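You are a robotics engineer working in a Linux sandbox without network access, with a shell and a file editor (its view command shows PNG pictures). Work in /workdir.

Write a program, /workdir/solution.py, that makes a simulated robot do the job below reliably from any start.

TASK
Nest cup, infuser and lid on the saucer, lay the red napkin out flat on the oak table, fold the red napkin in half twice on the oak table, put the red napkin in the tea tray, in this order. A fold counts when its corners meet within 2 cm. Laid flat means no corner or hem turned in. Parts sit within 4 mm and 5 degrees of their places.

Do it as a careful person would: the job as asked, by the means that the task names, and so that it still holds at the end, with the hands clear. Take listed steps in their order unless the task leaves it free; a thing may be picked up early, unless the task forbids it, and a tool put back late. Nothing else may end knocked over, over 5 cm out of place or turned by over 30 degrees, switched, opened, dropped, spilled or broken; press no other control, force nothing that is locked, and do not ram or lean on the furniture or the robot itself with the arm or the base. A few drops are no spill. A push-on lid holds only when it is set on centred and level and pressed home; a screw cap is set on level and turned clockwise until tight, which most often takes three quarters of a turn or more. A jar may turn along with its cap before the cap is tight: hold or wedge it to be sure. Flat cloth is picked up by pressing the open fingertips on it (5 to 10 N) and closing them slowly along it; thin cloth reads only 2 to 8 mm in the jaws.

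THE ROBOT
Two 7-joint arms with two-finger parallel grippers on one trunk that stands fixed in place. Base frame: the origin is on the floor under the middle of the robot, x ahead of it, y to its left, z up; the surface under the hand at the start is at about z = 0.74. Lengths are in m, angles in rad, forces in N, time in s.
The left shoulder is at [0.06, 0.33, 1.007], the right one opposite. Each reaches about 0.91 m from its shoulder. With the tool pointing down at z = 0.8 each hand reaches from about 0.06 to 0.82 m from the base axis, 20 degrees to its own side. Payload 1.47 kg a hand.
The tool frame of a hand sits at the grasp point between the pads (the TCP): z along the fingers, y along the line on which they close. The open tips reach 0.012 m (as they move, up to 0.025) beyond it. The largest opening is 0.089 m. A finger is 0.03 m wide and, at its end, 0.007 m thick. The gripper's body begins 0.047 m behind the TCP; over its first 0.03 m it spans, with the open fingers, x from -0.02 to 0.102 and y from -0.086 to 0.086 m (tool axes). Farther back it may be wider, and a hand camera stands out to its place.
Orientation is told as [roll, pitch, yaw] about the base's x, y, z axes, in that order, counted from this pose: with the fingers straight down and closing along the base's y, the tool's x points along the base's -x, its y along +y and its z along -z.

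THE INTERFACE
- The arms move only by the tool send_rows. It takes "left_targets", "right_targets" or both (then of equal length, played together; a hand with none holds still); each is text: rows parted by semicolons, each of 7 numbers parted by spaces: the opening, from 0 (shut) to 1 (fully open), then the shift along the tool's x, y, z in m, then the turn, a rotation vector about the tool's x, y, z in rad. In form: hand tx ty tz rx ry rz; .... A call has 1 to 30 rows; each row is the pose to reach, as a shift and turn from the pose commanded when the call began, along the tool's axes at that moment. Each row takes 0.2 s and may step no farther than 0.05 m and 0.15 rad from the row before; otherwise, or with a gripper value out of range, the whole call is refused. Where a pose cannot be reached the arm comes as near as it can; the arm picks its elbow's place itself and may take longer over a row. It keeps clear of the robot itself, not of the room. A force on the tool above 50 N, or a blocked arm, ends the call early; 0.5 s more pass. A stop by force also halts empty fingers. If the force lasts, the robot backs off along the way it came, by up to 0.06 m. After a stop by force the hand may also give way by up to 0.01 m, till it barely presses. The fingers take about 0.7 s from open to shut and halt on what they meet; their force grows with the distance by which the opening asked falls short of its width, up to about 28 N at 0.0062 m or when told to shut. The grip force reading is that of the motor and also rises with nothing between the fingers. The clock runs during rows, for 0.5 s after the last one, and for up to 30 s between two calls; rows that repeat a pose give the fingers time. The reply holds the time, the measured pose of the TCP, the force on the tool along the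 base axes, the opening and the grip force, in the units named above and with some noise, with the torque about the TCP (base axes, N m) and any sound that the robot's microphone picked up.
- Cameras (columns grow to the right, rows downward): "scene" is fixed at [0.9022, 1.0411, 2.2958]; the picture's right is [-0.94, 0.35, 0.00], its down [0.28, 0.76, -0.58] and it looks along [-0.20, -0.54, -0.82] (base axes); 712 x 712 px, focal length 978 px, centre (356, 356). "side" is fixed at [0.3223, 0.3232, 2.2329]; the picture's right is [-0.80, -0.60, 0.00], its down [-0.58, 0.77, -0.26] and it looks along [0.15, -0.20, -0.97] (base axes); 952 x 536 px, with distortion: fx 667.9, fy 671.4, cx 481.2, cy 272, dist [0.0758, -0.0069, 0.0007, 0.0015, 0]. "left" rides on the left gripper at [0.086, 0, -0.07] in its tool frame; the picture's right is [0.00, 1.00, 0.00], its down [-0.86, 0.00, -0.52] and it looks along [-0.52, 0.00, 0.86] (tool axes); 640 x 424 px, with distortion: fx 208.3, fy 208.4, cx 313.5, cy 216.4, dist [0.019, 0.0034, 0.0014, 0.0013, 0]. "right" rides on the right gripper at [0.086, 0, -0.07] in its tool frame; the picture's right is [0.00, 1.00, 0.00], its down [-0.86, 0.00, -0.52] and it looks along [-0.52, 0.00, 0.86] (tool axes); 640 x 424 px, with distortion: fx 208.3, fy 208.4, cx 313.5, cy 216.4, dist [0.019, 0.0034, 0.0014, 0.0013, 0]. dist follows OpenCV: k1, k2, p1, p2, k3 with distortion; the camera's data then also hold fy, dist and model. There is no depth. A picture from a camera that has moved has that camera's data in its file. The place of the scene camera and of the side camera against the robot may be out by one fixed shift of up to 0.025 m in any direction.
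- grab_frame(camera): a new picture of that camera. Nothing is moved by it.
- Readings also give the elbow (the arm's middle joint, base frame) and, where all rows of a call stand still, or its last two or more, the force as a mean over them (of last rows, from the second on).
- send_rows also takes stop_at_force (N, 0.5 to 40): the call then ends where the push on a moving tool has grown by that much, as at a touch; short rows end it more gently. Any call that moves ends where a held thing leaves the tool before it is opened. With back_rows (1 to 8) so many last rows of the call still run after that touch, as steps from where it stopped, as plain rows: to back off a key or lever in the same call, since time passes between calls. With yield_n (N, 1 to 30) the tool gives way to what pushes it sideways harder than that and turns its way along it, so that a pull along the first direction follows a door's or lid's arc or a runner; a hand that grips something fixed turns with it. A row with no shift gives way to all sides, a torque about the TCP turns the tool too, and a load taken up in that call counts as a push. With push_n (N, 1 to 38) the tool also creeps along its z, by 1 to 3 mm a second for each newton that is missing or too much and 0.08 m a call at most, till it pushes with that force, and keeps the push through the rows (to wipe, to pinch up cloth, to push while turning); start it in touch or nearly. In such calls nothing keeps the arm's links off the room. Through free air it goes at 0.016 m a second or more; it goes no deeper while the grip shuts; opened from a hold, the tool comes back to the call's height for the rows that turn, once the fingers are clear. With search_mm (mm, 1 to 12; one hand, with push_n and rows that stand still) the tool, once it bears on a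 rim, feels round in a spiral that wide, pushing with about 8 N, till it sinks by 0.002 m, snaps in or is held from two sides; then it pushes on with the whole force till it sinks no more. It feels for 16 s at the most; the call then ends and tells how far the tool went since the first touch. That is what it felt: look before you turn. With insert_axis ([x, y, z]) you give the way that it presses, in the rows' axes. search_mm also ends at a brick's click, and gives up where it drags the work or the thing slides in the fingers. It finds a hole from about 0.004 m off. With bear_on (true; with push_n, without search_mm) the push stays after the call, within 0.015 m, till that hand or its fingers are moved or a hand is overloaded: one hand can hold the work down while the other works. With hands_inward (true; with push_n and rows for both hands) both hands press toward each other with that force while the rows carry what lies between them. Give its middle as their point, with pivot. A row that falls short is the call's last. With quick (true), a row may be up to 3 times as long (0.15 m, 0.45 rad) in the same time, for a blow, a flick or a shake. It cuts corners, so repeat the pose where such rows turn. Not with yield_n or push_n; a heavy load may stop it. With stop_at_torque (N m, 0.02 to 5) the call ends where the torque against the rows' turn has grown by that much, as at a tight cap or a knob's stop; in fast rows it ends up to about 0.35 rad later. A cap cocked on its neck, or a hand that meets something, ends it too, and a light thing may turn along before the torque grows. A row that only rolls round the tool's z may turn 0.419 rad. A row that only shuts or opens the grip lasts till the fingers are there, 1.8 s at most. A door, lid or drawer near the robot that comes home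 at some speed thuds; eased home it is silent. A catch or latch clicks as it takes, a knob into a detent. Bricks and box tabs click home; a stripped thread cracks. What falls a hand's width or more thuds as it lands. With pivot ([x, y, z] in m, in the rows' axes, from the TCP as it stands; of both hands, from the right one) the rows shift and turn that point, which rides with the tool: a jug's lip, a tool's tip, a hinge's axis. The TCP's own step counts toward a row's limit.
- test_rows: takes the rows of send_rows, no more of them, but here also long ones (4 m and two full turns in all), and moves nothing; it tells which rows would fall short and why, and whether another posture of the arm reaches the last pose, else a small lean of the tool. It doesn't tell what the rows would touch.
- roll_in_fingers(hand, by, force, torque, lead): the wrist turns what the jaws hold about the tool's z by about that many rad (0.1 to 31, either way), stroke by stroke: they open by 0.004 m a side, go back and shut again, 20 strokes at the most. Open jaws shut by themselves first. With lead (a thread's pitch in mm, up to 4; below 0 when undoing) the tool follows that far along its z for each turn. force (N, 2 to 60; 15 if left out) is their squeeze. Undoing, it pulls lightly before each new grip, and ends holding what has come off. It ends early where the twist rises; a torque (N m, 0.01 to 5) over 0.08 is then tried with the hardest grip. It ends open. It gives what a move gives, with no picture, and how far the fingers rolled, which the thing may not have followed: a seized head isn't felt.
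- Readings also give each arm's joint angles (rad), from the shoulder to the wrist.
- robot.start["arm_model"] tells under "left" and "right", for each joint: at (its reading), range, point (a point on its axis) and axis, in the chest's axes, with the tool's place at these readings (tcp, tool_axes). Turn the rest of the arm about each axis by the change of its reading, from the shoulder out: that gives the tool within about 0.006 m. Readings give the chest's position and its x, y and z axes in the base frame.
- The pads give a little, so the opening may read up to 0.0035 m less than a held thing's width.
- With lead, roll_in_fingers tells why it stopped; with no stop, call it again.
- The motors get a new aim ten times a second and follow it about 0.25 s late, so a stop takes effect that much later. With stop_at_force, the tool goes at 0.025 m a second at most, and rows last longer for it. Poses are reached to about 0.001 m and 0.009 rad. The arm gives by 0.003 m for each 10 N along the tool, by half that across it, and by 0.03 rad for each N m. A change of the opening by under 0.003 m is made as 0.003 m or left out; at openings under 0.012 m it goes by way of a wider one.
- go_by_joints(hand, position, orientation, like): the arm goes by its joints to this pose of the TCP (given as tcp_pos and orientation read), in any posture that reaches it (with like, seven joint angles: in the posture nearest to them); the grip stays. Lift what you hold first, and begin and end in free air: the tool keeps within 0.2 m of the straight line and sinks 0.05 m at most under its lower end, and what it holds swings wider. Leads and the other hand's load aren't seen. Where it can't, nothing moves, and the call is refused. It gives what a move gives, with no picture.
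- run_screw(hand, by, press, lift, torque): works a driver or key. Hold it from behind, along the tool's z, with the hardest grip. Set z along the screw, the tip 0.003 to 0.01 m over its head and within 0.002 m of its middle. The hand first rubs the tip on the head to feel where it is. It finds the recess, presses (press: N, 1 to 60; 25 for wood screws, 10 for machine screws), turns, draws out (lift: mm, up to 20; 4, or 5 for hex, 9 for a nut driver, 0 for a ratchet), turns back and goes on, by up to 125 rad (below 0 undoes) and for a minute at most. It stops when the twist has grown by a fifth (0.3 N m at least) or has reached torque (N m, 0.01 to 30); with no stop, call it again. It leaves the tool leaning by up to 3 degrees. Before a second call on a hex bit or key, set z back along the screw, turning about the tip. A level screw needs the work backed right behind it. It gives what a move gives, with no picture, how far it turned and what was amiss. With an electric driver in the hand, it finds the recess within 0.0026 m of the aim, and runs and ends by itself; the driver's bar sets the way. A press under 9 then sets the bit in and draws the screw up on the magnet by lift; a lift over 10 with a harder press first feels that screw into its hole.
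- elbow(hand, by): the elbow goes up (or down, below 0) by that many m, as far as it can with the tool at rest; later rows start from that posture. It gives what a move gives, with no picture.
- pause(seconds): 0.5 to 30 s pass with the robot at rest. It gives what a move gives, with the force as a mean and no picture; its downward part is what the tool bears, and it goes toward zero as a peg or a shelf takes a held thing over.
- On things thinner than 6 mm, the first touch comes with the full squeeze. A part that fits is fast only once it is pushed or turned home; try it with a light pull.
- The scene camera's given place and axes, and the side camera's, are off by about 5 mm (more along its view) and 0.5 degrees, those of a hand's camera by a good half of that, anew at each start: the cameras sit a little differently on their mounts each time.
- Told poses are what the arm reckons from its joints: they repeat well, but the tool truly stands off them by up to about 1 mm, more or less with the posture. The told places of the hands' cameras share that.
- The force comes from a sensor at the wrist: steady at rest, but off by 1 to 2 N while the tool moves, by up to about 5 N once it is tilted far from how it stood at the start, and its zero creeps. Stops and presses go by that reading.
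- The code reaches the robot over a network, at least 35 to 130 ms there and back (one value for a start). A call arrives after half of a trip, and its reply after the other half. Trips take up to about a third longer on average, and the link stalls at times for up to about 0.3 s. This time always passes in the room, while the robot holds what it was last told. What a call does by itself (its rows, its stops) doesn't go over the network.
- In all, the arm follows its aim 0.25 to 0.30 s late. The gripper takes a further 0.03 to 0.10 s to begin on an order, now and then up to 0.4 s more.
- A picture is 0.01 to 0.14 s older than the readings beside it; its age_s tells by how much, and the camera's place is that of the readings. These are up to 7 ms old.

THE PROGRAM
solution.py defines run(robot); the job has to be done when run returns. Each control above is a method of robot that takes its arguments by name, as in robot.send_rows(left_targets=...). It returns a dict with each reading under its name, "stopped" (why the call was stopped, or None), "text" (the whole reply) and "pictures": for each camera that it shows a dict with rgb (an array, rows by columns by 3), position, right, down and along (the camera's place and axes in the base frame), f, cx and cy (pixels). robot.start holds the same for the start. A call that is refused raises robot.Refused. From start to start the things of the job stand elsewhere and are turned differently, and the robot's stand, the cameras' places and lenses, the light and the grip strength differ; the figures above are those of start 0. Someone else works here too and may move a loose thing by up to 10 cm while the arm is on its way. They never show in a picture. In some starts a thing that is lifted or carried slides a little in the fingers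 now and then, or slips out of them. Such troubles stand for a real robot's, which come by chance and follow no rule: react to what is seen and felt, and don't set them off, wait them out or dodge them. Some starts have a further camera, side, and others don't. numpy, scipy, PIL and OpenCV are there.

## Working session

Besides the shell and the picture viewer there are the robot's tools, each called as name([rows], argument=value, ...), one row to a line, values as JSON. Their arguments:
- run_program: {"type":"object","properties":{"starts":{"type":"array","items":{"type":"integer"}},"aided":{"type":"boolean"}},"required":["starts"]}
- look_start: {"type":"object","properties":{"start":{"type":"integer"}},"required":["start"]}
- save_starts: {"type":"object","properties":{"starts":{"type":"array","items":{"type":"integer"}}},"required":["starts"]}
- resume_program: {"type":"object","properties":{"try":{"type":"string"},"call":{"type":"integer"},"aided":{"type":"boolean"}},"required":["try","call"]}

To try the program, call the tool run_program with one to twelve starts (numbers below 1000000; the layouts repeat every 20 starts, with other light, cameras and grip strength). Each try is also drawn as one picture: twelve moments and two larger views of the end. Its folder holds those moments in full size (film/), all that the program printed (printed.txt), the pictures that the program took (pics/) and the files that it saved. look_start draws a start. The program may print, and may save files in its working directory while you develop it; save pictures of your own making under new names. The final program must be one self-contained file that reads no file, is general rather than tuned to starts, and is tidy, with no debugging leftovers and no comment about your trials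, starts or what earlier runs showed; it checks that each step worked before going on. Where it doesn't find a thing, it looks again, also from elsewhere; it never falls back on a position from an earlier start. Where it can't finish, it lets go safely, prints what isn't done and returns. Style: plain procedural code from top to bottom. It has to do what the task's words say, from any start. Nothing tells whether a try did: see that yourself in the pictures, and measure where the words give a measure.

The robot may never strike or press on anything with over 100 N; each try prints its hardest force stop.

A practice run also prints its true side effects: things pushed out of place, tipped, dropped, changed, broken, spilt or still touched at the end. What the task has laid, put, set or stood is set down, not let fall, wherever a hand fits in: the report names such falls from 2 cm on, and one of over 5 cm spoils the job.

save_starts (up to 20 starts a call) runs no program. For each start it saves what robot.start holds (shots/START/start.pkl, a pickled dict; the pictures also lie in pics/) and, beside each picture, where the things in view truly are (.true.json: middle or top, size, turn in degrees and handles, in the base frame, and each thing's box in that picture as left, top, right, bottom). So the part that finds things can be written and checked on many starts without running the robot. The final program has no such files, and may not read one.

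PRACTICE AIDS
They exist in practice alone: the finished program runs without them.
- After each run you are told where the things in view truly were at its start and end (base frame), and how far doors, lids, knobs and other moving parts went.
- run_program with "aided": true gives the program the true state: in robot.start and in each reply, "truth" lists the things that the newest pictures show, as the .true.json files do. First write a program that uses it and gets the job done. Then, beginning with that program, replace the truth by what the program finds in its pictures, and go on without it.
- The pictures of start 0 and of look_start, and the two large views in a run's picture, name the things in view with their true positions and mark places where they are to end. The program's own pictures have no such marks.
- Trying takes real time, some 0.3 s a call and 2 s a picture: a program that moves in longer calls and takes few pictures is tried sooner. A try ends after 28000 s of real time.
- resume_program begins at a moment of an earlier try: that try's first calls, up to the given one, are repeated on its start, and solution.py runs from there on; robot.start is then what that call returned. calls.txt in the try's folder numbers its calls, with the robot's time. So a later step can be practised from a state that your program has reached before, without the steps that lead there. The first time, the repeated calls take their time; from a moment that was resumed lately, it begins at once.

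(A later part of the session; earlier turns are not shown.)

View /workdir/view/m.png

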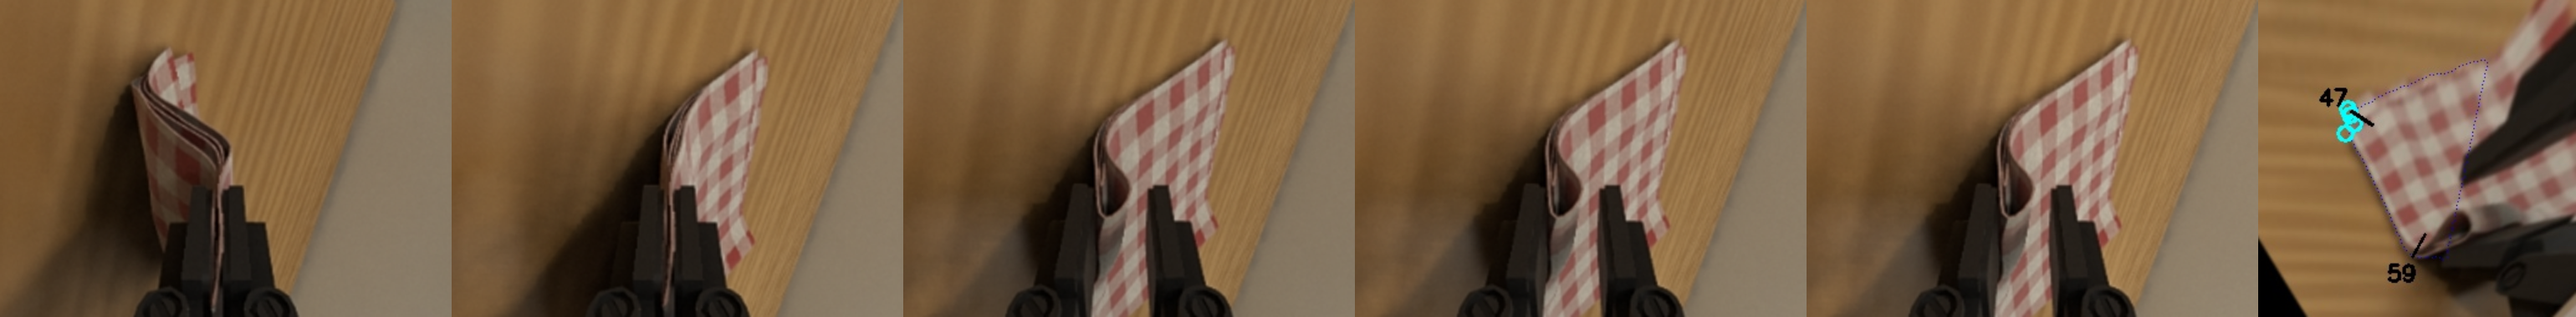

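```bash
cd /workdir && wc -l src/*.py && cat src/70_fold.py && cat exp/m10.py
```

```text
   25 src/00_head.py
  111 src/10_move.py
   24 src/20_cam.py
   33 src/25_survey.py
   82 src/30_see_tea.py
  146 src/35_see_cloth.py
   60 src/50_survey.py
  154 src/55_tea.py
  267 src/60_cloth.py
  154 src/65_flatten.py
  151 src/70_fold.py
    9 src/90_run.py
   81 src/dbg.py
 1297 total


# ---------------------------------------------------------------- folding the napkin and putting it away

WIDE_PINCH = 0.88
# The right hand's x and y, the turn (degrees) and the height on the way that lays the doubled napkin lengthwise.
CURVE = [(0.19, 0, 0, 0.93), (0.19, 0, 0, 0.85), (0.27, 0, 5, 0.83), (0.33, 0.02, 25, 0.81), (0.35, 0.035, 50, 0.79),
         (0.352, 0.035, 75, 0.776), (0.352, 0.03, 75, 0.746), (0.36, 0, 75, 0.745)]
# The way ahead and the height of a stroke that lets the hems of four hanging layers graze the ground and trail behind.
GRAZE = [(-0.23, 0.18), (-0.23, 0.145), (-0.17, 0.13), (-0.11, 0.112), (-0.065, 0.08), (-0.025, 0.036), (-0.025, 0.007), (0.0, 0.006)]
SLANT = 0.26


def aim_pinches(view, grasps, opening):
    """The poses for pinches of the mapped napkin, after a close look that it is still there. None if it is not."""
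    aims = {}
    for hand, grasp in grasps.items():
        shift = shift_between(view, map_cloth(look(hand), grasp['xy'], 0.2), grasp['xy']) if hover(hand, grasp, HOVER * UP) else None
        if shift is None:
            return None
        aims[hand] = (grasp['pose'][0] + at(shift, 0), grasp['pose'][1])
    S['held'] = {hand: dict(grasp, opening=opening) for hand, grasp in grasps.items()}
    S['released'] = []
    return aims


def first_fold(view, corners):
    """Lifts the flat napkin by the middles of two hems, so that its halves hang together, and lays it down double."""
    mark_top()  # dbg
    ends = {'left': corners[[2, 3]].mean(0), 'right': corners[[0, 1]].mean(0)}
    across = unit(heading(ends['left'] - ends['right']))
    grasps = pinch_pair(*([way for way in pinches(hand, ends[hand] - OUTWARD[hand] * 0.015 * across, across) if np.sin(way['yaw']) < 0]
                          for hand in HANDS))
    side = min(max(S['tray side'] + 0.07, 0.07), S['edge'] - 0.335)
    places = lambda steps: {hand: [(*(np.array([x, side + y]) + span * unit(np.radians(90 - turn))), z, np.radians(-90 - turn))
                                   for x, y, turn, z in steps] for hand, span in zip(HANDS, (0.302, 0))}
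    aims = grasps and aim_pinches(view, grasps, PINCH)
    if aims:
        press(aims, PINCH)
    if aims and pinch(HANDS):
        for hand in HANDS:
            S['held'][hand]['flap'] = 1
        if (lead({hand: [(*fingertips(hand)[:2], 0.92, grasp['yaw'])] for hand, grasp in grasps.items()})
                and lead(places(CURVE[:1]), hold=2) and lead(places(CURVE[1:-2]))):
            lead(places(CURVE[-2:]), step=0.008)
        S['napkin'] = np.array([0.48, side + 0.09])
    put_down()


def is_strip(view):
    """Whether the napkin lies as its first fold should leave it: half as wide as long, with nothing standing out."""
    _, along, size = oblong(view)
    log('   strip?', size, 'fill %.3f' % (view['area'] / size.prod()), 'turn %.0f' % np.degrees(heading(along * np.sign(along[0]))), pairs(tc()), [round(t['match'], 2) for t in view['tips']])  # dbg
    return (0.325 < size[0] < 0.352 and 0.16 < size[1] < 0.182 and view['area'] > 0.92 * size.prod()
            and abs(along[0]) > 0.75)


def midline(view):
    """The middles of the strip's long edges, half way between its ends."""
    middle, along, _ = oblong(view)
    along = along * np.sign(along[0])
    across = along[::-1] * [-1, 1]
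    a, s = np.array([along, across]) @ (view['outline'] - middle).T
    ends = lambda side: np.mean([np.median(a[(end * a > 0.13) & (abs(s - side * 0.05) < 0.022)]) for end in (-1, 1)])
    edge = lambda side: np.median(s[(abs(a) < 0.03) & (side * s > 0)])
    return {hand: middle + ends(side) * along + edge(side) * across for hand, side in OUTWARD.items()}


def pinch_midline(view):
    """Pinches both layers of the strip at the middles of its crease and its hems. True if the hands hold them evenly."""
    edges = midline(view)
    across = unit(heading(edges['left'] - edges['right']))
    S['frame'] = (edges['left'] + edges['right']) / 2, across[::-1] * [1, -1], across; note('start')  # dbg
    spots = {'left': edges['left'] - S.get('hem', 0.007) * across, 'right': edges['right'] + 0.018 * across}
    grasps = pinch_pair(*([way for way in pinches(hand, spots[hand], across) if OUTWARD[hand] * unit(way['yaw']) @ across < 0 < way['tilt']]
                          for hand in HANDS))
    aims = grasps and aim_pinches(view, grasps, WIDE_PINCH)
    if not aims:
        return False
    kind = S.get('kind', 'stagger')
    if kind == 'stagger':
        press({'right': aims['right']}, WIDE_PINCH)
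        gather(['right'], 0.6)
        press({'left': aims['left']}, 0.78)
    else:
        press(aims, kind)
    held = pinch(HANDS)
    note('pinch'); look('left'); look('right')  # dbg
    return held and gap('left') < 0.0055


def second_fold(view):
    """Lifts the strip by its midline, so that its halves hang together, and lays them down."""
    if pinch_midline(view):
        between = (fingertips('left') - fingertips('right'))[:2]
        end = np.array([0.50, max(S['tray side'] + 0.07, 0.05)])
        places = lambda steps: {hand: [(*(end + [ahead, 0] + span * unit(SLANT + np.pi / 2)), TABLE + z, SLANT - OUTWARD[hand] * np.pi / 2)
                                       for ahead, z in steps] for hand, span in zip(HANDS, (np.linalg.norm(between) + 0.001, 0))}
        if lead({hand: [(*fingertips(hand)[:2], TABLE + 0.18, yaw_of(hand))] for hand in HANDS}, step=0.02):
            S['held'] = {hand: {'opening': 0.6, 'flap': S.get('flap2', 1.3) * np.sign(axes(hand)[0, 1])} for hand in HANDS}
            S['tilt'] = {hand: 0.05 for hand in HANDS}
            if lead(places(GRAZE[:2]), hold=2):
                S['frame'] = end, unit(SLANT), unit(SLANT + np.pi / 2); note('hang'); look('left')  # dbg
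                if lead(places(GRAZE[2:-2]), step=0.02):
                    lead(places(GRAZE[-2:]), step=0.008)
                    note('down')  # dbg
            S['napkin'] = end + [-0.07, 0.06]
    put_down()
    note('end')  # dbg


def is_packet(view):
    """Whether the napkin lies as a square of a quarter of its size, with nothing standing out."""
    _, along, size = oblong(view)
    log('RES packet?', size, 'fill %.3f' % (view['area'] / size.prod()), pairs(tc()), [round(t['match'], 2) for t in view['tips']])  # dbg
    return 0.16 < size[1] and size[0] < 0.183 and view['area'] > 0.92 * size.prod()


def carry_to_tray(view):
    """Lifts the folded napkin by all four layers at its last fold and lays it in the free part of the tray."""
    middle, along, size = oblong(view)
    outward = max((unit(heading(along) + k * np.pi / 2) for k in range(4)), key=lambda way: way @ unit(SLANT))
    spot = middle + (size[0 if abs(outward @ along) > 0.7 else 1] / 2 - S.get('inset', 0.042)) * outward
    free = -S['tray way'] * np.sign((S['stack'] - S['tray']) @ S['tray way'])
    ways = []
    for hand in HANDS:
        for way in (unit(heading(free) + k * np.pi / 2) for k in range(4)):
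            for d in (0.08, 0.05, 0.11):
                end, turn = S['tray'] + d * free + 0.03 * way, wrap(heading(way) - heading(outward))
                ways += [dict(grasp, hand=hand, way=way, end=end, turn=turn)
                         for grasp in pinches(hand, spot, outward[::-1] * [-1, 1], 0.05 * abs(turn) + 0.3 * max(0, way @ free), end, turn)]
    grasp = min(ways, key=lambda way: way['cost'])
    hand, way, end, yaw = grasp['hand'], grasp['way'], grasp['end'], grasp['yaw'] + grasp['turn']
    log('   carry', hand, way, end, 'free', free, round(grasp['cost'], 2), grasp['yaw'], grasp['tilt'], grasp['turn'])  # dbg
    park('left' if hand == 'right' else 'right')
    grasp['flap'] = np.sign(outward @ grasp['pose'][1][:2, 1])
    places = lambda steps: {hand: [(*(end + 0.8 * ahead * way), TRAY_FLOOR + z, yaw) for ahead, z in steps]}
    S['frame'] = middle, outward, outward[::-1] * [-1, 1]; note('carry')  # dbg
    aims = aim_pinches(view, {hand: grasp}, WIDE_PINCH)
    if aims:
        press(aims, WIDE_PINCH)
    if aims and pinch([hand]):
        snap([hand], 'pinch'); note('pinch')  # dbg
        if lead({hand: [(*spot, TABLE + 0.2, grasp['yaw'])]}) and lead(places(GRAZE[:2]), hold=2):
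            S['frame'] = end, way, way[::-1] * [-1, 1]; note('hang'); snap([hand], 'hang')  # dbg
            if lead(places(GRAZE[2:-2]), step=0.02):
                lead(places(GRAZE[-2:]), step=0.008)
                note('down')  # dbg
        S['napkin'] = end - 0.03 * way
    put_down()
    note('end')  # dbg
CASES = [(0.9, 0.028, 0.4), (0.65, 0.01, 0.4)]
def job(robot):
    roll, low, slant = CASES[ticket('m10a')]
    S['order'] = [1, 2, 3, 0]; S['tilt'] = {hand: 0.05 for hand in HANDS}
    end = np.array([0.48, 0.20]); way = -unit(slant); across = unit(slant + np.pi / 2)
    S['frame'] = end, way, across
    def poses(steps):
        out = {}
        for hand, span in zip(HANDS, (0.1416, 0)):
            out[hand] = []
            for ahead, z, r in steps:
                yaw = slant - OUTWARD[hand] * np.pi / 2
                R = Rotation.from_rotvec(-r * at(across, 0)).as_matrix() @ tool(yaw, unit(yaw) * 0.05)
                out[hand].append((at(end + ahead * way + span * across, TABLE + z) - R @ [0.014, 0, TIP], R))
        return out
    travel(poses([(0.05, 0.18, 0.3), (-0.19, 0.16, roll)]), step=0.025, hold=3); note('hang'); look('left')
    travel(poses([(-0.19, 0.125, roll), (-0.135, 0.105, roll), (-0.085, 0.085, roll)]), step=0.02); note('85'); look('left')
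    travel(poses([(-0.05, 0.05, roll), (-0.02, low, roll), (0, low, roll)]), step=0.01); note('down'); look('left')
    log('RES', S['reply']['left_wrist_force'], S['reply']['right_wrist_force'])
    grip(HANDS, 0.2); note('open')
    travel(poses([(0.065, low, roll), (0.08, low + 0.05, roll)]), step=0.008); note('end')
    travel(poses([(0.08, 0.2, 0.2)]))
    S['napkin'] = end + [0.02, 0.09]; is_packet(look_at_napkin())
```

```bash
cd /workdir && cat src/00_head.py src/10_move.py src/60_cloth.py
```

```text
"""Nests a tea set on its saucer, then spreads a napkin, folds it twice and lays it in the tray."""
import numpy as np
import cv2
from scipy.optimize import least_squares
from scipy.spatial.transform import Rotation

HANDS = ('left', 'right')
SHOULDER = {'left': np.array([0.06, 0.33]), 'right': np.array([0.06, -0.33])}
DOWN = np.diag([-1.0, 1.0, -1.0])
UP = np.array([0.0, 0.0, 1.0])
WIDEST = 0.089
TIP = 0.0254
TABLE = 0.74
TRAY_FLOOR = TABLE + 0.006
TRAY_SIZE = np.array([0.46, 0.26])
SIDE = 0.333

# The robot, its last reply, the openings last asked for, and what has been measured so far.
S = {}


class Failed(Exception):
    """A step cannot be finished."""


# ---------------------------------------------------------------- moving

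def wrap(angle):
    return (angle + np.pi) % (2 * np.pi) - np.pi


def unit(angle):
    return np.array([np.cos(angle), np.sin(angle)])


def heading(v):
    return np.arctan2(v[1], v[0])


def at(xy, z):
    return np.array([xy[0], xy[1], z])


def tool(yaw=np.pi, lean=(0.0, 0.0)):
    """Tool axes: fingers down, turned by yaw, then leaning toward the level vector lean by its length."""
    return Rotation.from_rotvec([lean[1], -lean[0], 0]).as_matrix() @ Rotation.from_rotvec(yaw * UP).as_matrix() @ DOWN


def tip_reach(opening):
    """How far the fingertips stand out beyond the TCP."""
    return float(np.interp(opening, [0.3, 0.5, 0.7, 1.0], [TIP, 0.0236, 0.0207, 0.012]))


def pos(hand):
    return np.array(S['reply'][hand + '_tcp_pos'], float)


def axes(hand):
    return Rotation.from_euler('xyz', S['reply'][hand + '_orientation']).as_matrix() @ DOWN


def gap(hand):
    return S['reply'][hand + '_finger_gap']


def rows_text(hand, rows):
    p0, R0 = pos(hand), axes(hand)
    lines = ([g, *(R0.T @ (p - p0)), *Rotation.from_matrix(R0.T @ R).as_rotvec()] for p, R, g in rows)
    return '; '.join(' '.join('%.5f' % v for v in line) for line in lines)


def play(paths, **options):
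    """Plays rows (place, axes, opening) of one hand or both. True if they ran to their end."""
    n = max(len(rows) for rows in paths.values())
    paths = {hand: rows + rows[-1:] * (n - len(rows)) for hand, rows in paths.items()}
    for i in range(0, n, 30):
        targets = {hand + '_targets': rows_text(hand, rows[i:i + 30]) for hand, rows in paths.items()}
        reply = S['reply'] = S['robot'].send_rows(**targets, **options)
        for hand, rows in paths.items():
            S['opening'][hand] = rows[i:i + 30][-1][2]
        if reply['stopped'] or any('out of reach' in key for key in reply):
            log('   stop:', (reply['stopped'] or str([(k, v) for k, v in reply.items() if 'out of reach' in k]))[:170], {h: pos(h) for h in paths})  # dbg
            return False
    return True


def travel(ways, step=0.04, hold=0, opening=None, **options):
    """Takes the hands through their poses (place, axes) along straight lines, in step with each other."""
    rows = {hand: [(pos(hand), axes(hand), S['opening'][hand] if opening is None else opening)] for hand in ways}
    for poses in zip(*ways.values()):
        legs = {}
        for hand, (p1, R1) in zip(ways, poses):
            p0, R0, g = rows[hand][-1]
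            legs[hand] = (p0, R0, g, p1 - p0, Rotation.from_matrix(R0.T @ R1).as_rotvec())
        n = int(max(max(np.linalg.norm(d) / step, np.linalg.norm(w) / 0.13) for *_, d, w in legs.values())) + 1
        for hand, (p0, R0, g, d, w) in legs.items():
            rows[hand] += [(p0 + d * k / n, R0 @ Rotation.from_rotvec(w * k / n).as_matrix(), g) for k in range(1, n + 1)]
    return play({hand: r[1:] + r[-1:] * hold for hand, r in rows.items()}, **options)


def move(hand, *places, R=None, **options):
    return travel({hand: [(p, axes(hand) if R is None else R) for p in places]}, **options)


def grip(hands, *openings):
    return play({hand: [(pos(hand), axes(hand), g) for g in openings] for hand in hands})


def touch_down(hand, depth, force=3):
    """Lowers the hand by depth at the most. True if it met something."""
    move(hand, pos(hand) - depth * UP, step=0.004, stop_at_force=force)
    return bool(S['reply']['stopped'])


def jump(hand, p, R):
    """Goes to a pose through free air, ending with the elbow up. True if the arm got there."""
    side = 1 if hand == 'right' else -1
    swing = side * heading((p - 0.25 * R[:, 2])[:2] - SHOULDER[hand])
    yaw = heading([R[1, 1] - R[0, 0], -R[0, 1] - R[1, 0]])
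    like = [swing, 0.3, 0, 1.7, 0, 1.2, wrap(swing + np.pi - side * yaw)]
    try:
        S['reply'] = S['robot'].go_by_joints(hand=hand, position=[float(v) for v in p], like=[float(v) for v in like],
                                             orientation=Rotation.from_matrix(R @ DOWN).as_euler('xyz').tolist())
    except S['robot'].Refused as e:
        log('   jump refused', hand, p, yaw, str(e)[:80])  # dbg
        return False
    return np.linalg.norm(pos(hand) - p) < 0.01


def look(hand):
    """A picture of the hand's camera, with its place corrected."""
    pic = dict(S['robot'].grab_frame(camera=hand)['pictures'][hand])
    pic['position'] = pic['position'] + axes(hand) @ S['shift'][hand]
    save(hand, pic)  # dbg
    return pic

# ---------------------------------------------------------------- handling cloth

# Balls (x, y, z in tool axes, radius) that cover a hand and its wrist.
HAND_BALLS = np.array([[0, 0, 0, 0.03], [0, 0.05, -0.07, 0.04], [0, -0.05, -0.07, 0.04], [0.075, 0, -0.075, 0.04],
                       [0, 0, -0.13, 0.06], [0, 0, -0.2, 0.06], [0, 0, -0.27, 0.08]])
HOVER = np.array([0.035, 0.0, 0.08])
PINCH = 0.4
SKIM = 0.033


def in_reach(hand, p, R, margin=0.0):
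    """Whether the arm is long enough for a pose."""
    arm = p - 0.247 * R[:, 2] - at(SHOULDER[hand], 1.007)
    axial = arm @ R[:, 2]
    return np.hypot(np.sqrt(arm @ arm - axial ** 2) - 0.076, axial) < 0.635 - margin


def wrist_turn(hand, xy, yaw):
    """How far a hand with this yaw is turned from the middle of its wrist's range."""
    return wrap(yaw - np.pi - heading(xy[:2] - SHOULDER[hand]))


def balls(p, R):
    return np.c_[p + HAND_BALLS[:, :3] @ R.T, HAND_BALLS[:, 3]]


def room(a, b):
    return (np.linalg.norm(a[:, None, :3] - b[:, :3], axis=-1) - a[:, None, 3] - b[:, 3]).min()


def tea_room(p, R):
    return room(balls(p, R), np.array([[*S['stack'], z, r] for z, r in ((0.76, 0.045), (0.80, 0.035), (0.83, 0.035))]))


def tray_room(xy):
    """How far a place is outside the tray's rim."""
    d = np.asarray(xy[:2]) - S['tray']
    over = np.abs([d @ S['tray way'], d @ (S['tray way'][::-1] * [-1, 1])]) - TRAY_SIZE / 2
    return np.linalg.norm(np.maximum(over, 0)) + min(over.max(), 0)


def tips_at(hand, tip, yaw, tilt=0.0):
    """The pose with the low edge of the shut fingertips at a place, leaning outward if the reach needs it."""
    out = unit(heading(tip[:2] - SHOULDER[hand]))
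    for lean in np.arange(0, 1.3, 0.02):
        R = tool(yaw, unit(yaw) * tilt + out * lean)
        p = tip - R @ [0.014 * np.sign(tilt), 0, TIP]
        if in_reach(hand, p, R, 0.008):
            break
    return p + 0.01 * np.sin(lean) * UP, R


def fingertips(hand):
    return pos(hand) + axes(hand) @ [0.014 * np.sign(S['tilt'][hand]), 0, TIP]


def yaw_of(hand):
    R = axes(hand)
    return heading([R[1, 1] - R[0, 0], -R[0, 1] - R[1, 0]])


def lead(ways, step=0.025, **options):
    """Takes the shut fingertips through places (x, y, z, yaw). True if the hands got there with what they hold."""
    poses = {}
    for hand, way in ways.items():
        way = np.array([[*fingertips(hand), yaw_of(hand)], *way])
        way[:, 3] = [wrist_turn(hand, w, w[3]) for w in way]
        fine = np.concatenate([np.linspace(a, b, 3)[1:] for a, b in zip(way, way[1:])])
        poses[hand] = [tips_at(hand, w[:3], w[3] + np.pi + heading(w[:2] - SHOULDER[hand]), S['tilt'][hand]) for w in fine]
    return travel(poses, step=step, **options)


def stands(hand, xy, yaw, tilt):
    """Whether a hand can put its fingertips on the table there. Its pose, or None."""
    R = tool(yaw, unit(yaw) * tilt)
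    p = at(xy, TABLE) - R @ [0.014 * np.sign(tilt), 0, TIP]
    if abs(wrist_turn(hand, xy, yaw)) < 2.5 and in_reach(hand, p + 0.02 * UP, R, 0.004):
        if tea_room(p, R) > 0.01 and tea_room(p - R @ HOVER, R) > 0 and abs(tray_room(xy) + 0.006) > 0.045:
            return p, R


def pinches(hand, xy, ridge, cost=0.0, goal=None, turn=0.0):
    """The ways in which a hand can pinch up a ridge at xy, and, if given, set it down turned at goal."""
    ways = []
    for yaw in heading(ridge) + np.array([0, np.pi]):
        for tilt in (0, -0.2, -0.35, 0.2, -0.5, 0.35, -0.65):
            pose = stands(hand, xy, yaw, tilt)
            if pose:
                twist = abs(wrist_turn(hand, xy, yaw))
                misfit = goal is not None and not (stands(hand, goal, yaw + turn, tilt) and abs(wrist_turn(hand, xy, yaw) + turn) < 3.1)
                ways.append({'cost': cost + 0.5 * abs(tilt) + 0.08 * twist + 0.6 * misfit, 'pose': pose, 'xy': xy, 'yaw': yaw, 'tilt': tilt})
    return ways


def keep_apart(left, right):
    """Whether the hands, and the arms as seen from above, keep clear of each other at two poses."""
    arms = [np.linspace(SHOULDER[hand], (p - 0.247 * R[:, 2])[:2], 12) for hand, (p, R) in zip(HANDS, (left, right))]
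    return (np.linalg.norm(arms[0][:, None] - arms[1], axis=-1).min() > 0.13
            and all(room(*(balls(p - R @ back, R) for p, R in (left, right))) > 0.02 for back in (HOVER, 0 * HOVER)))


def pinch_pair(left, right):
    """The best two of the hands' pinches that keep clear of each other, or None."""
    pairs = sorted(((a, b) for a in left for b in right), key=lambda pair: pair[0]['cost'] + pair[1]['cost'])
    return next(({'left': a, 'right': b} for a, b in pairs if keep_apart(a['pose'], b['pose'])), None)


def holds(hand):
    return gap(hand) > 0.001


def hover(hand, grasp, back=HOVER):
    """Brings the hand over a pinch, with the place in its camera's view."""
    p, R = grasp['pose']
    p = p - R @ back
    if pos(hand)[2] > 0.9:
        go(hand, *tips_at(hand, at(p, 0.91), grasp['yaw'], grasp['tilt']))
    S['tilt'][hand] = grasp['tilt']
    return move(hand, p, R=R, opening=PINCH)


def press(poses, opening):
    """Presses the open fingertips on the cloth, and rolls the hands till both fingers bear the same."""
    rise = (tip_reach(opening) - TIP + 0.003) * UP
    travel({hand: [(p + rise + 0.03 * UP, R), (p + rise, R)] for hand, (p, R) in poses.items()}, step=0.02, opening=opening)
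    torques = lambda: np.array([axes(hand)[:, 0] @ S['reply'][hand + '_ft_torque'] for hand in poses])
    free, uneven = torques(), np.zeros(len(poses))
    give = 0.025 + 0.00005 / (opening * WIDEST / 2 + 0.0035) ** 2
    for rows in (5, 3, 3, 3):
        play({hand: [(pos(hand), axes(hand) @ Rotation.from_rotvec([give * torque, 0, 0]).as_matrix(), opening)] * rows
              for hand, torque in zip(poses, uneven)}, push_n=7)
        uneven = torques() - free
        log('   uneven', uneven.round(2))  # dbg
        if np.abs(uneven).max() < 0.045:
            break


def gather(hands, opening):
    """Draws the pressed fingertips slowly together along the cloth, to an opening."""
    n = round((max(S['opening'][hand] for hand in hands) - opening) / 0.06) + 1
    openings = {hand: [*np.linspace(S['opening'][hand], opening, n), *[0, 0] * (opening <= 0.1)] for hand in hands}
    play({hand: [(pos(hand), axes(hand), g) for g in openings[hand]] for hand in hands}, push_n=7)


def pinch(hands):
    """Shuts the pressed fingertips. True if every hand holds cloth."""
    gather(hands, 0.1)
    travel({hand: [(pos(hand) + 0.012 * UP, axes(hand))] for hand in hands}, step=0.006)
    log('   pinched', [gap(h) for h in hands])  # dbg
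    return all(holds(hand) for hand in hands)


def lift_off(hands):
    """Takes the open hands up from the cloth."""
    lead({hand: [(*fingertips(hand)[:2], z, yaw_of(hand)) for z in (fingertips(hand)[2] + 0.02, max(fingertips(hand)[2] + 0.03, 0.9))]
          for hand in hands}, step=0.04)


def unpinch(hands):
    """Opens the hands on the table under a light push, so that the fingers draw their ridges out flat again."""
    floor = lambda xy: TRAY_FLOOR if tray_room(xy) < 0 else TABLE
    lead({hand: [(*fingertips(hand)[:2], floor(fingertips(hand)) + 0.003, yaw_of(hand))] for hand in hands}, step=0.01)
    rows = {}
    for hand in hands:
        held = S['held'].pop(hand, {})
        width = held.get('opening', PINCH) + 0.08
        openings = np.r_[[0] * 4, np.linspace(0.08, width, round(width / 0.06))]
        spreads = np.clip(openings / width - 0.3, 0, 1) * 0.004 * (len(hands) == 2)
        flap, end = (held.get(key, 0) * at(unit(heading(axes(hand)[:, k])), 0) for key, k in (('flap', 1), ('end', 0)))
        rows[hand] = [(pos(hand) + flap * g * WIDEST / 2 + end * s, axes(hand), g) for g, s in zip(openings, spreads)]
        if 'kind' in held:
            S['released'].append(((fingertips(hand) + flap * 0.05)[:2], held['kind']))
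    snap(hands, 'down')  # dbg
    play(rows, push_n=6)
    snap(hands, 'open')  # dbg
    lift_off(hands)


def put_down():
    """Lays whatever the hands hold on the table, drawn out, and lets go."""
    for hand in HANDS:
        if S['opening'][hand] < 0.05 and not holds(hand):
            S['held'].pop(hand, None)
            grip([hand], PINCH)
            lift_off([hand])
            park(hand)
    hands = [hand for hand in HANDS if S['opening'][hand] < 0.05]
    if len(hands) == 1 and fingertips(hands[0])[2] > 0.85:
        lay_in_line(hands[0])
    elif hands and min(fingertips(hand)[2] for hand in hands) > 0.79:
        ahead = at([max(0.0, 0.5 - min(fingertips(hand)[0] for hand in hands)), 0], 0)
        lead({hand: [(*(fingertips(hand) + ahead), yaw_of(hand))] for hand in hands})
    if hands:
        unpinch(hands)


def skim(hand, goal, yaw):
    """Lowers the hand straight down and draws the cloth along the table for the last bit, which keeps its hem out."""
    lead({hand: [(*fingertips(hand)[:2], TABLE + 0.006, yaw), (*goal, TABLE + 0.005, yaw)]}, step=0.008)


def lay_in_line(hand):
    """Lets the napkin hang from one hand and lays it out at full length, toward the robot's right."""
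    far, near = np.array([0.70, S['lane'] + 0.07]), np.array([0.35, S['lane'] - 0.1])
    yaw = np.pi + heading(near - SHOULDER[hand]) + np.clip(wrist_turn(hand, fingertips(hand), yaw_of(hand)), -1.5, 1.5)
    lead({hand: [(*fingertips(hand)[:2], 1.0, yaw_of(hand)), (*far, 1.17, yaw)]}, step=0.04, hold=2)
    if lead({hand: [(*(near + SKIM * unit(heading(far - near))), TABLE + 0.04, yaw)]}, step=0.03):
        skim(hand, near, yaw)
    S['napkin'] = (far + near) / 2


def look_at_napkin():
    """Maps the whole napkin from above, with the left hand's camera."""
    if pos('left')[2] < 0.95:
        move('left', at(pos('left'), 1.0))
    park('right')
    middle, height = S.get('napkin', np.array([0.58, S['lane']])), 0.44
    for attempt in range(7):
        R = tool(np.pi, (0.22, 0))
        p = at(middle, TABLE + height) - R @ [0.086, 0, -0.07]
        while not in_reach('left', p, R):
            p[:2] -= 0.01 * unit(heading(p[:2] - SHOULDER['left']))
        go('left', p, R)
        view = map_cloth(look('left'), middle, 0.36)
        if view is None:
            middle = np.array([(0.45, 0.68)[attempt % 2], (S['edge'] - 0.2, 0.0, -0.15)[attempt // 2 % 3]])
            continue
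        middle = S['napkin'] = (view['outline'].min(0) + view['outline'].max(0)) / 2
        if view['whole'] or attempt > 2:
            view['tips'] = find_tips(view)
            for xy, kind in S['released']:
                tip = min(view['tips'], key=lambda t: np.linalg.norm(t['at'] - xy), default=None)
                if tip and np.linalg.norm(tip['at'] - xy) < 0.04 and tip['match'] < TRUE_CORNER:
                    tip.update(kind=kind, known=True)
            show(view)  # dbg
            return view
        height = 0.50
    raise Failed('the napkin is not found')


def pinch_tips(tips, grasps):
    """Pinches tips of the napkin, after a close look that they are still there."""
    aims = {}
    S['tried'] += [tip['at'] for tip in tips.values()]
    for hand, tip in tips.items():
        if not hover(hand, grasps[hand]):
            return False
        view = map_cloth(look(hand), tip['at'], 0.12)
        near = [t for t in find_tips(view) if np.linalg.norm(t['at'] - tip['at']) < 0.025] if view else []
        seen = max(near, key=lambda t: t['match'] - 10 * np.linalg.norm(t['at'] - tip['at']), default=tip)
        log('   close look', hand, len(near), (seen['at'] - tip['at']) * 1000, '%.2f %.2f' % (tip['match'], seen['match']))  # dbg
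        if not near and (view is None or tip['match'] > TRUE_CORNER or sample(view, 'mask', grasps[hand]['xy'][None])[0] < 0.5):
            return False
        p, R = grasps[hand]['pose']
        aims[hand] = (p + at(seen['at'] - tip['at'], 0), R)
    S['held'] = {hand: dict(grasps[hand], kind=tip['kind']) if is_corner(tip) else grasps[hand] for hand, tip in tips.items()}
    S['released'] = []
    press(aims, PINCH)
    if not pinch(list(aims)):
        return False
    S['tried'] = []
    return True


def is_corner(tip):
    return tip['match'] > TRUE_CORNER or 'known' in tip
```

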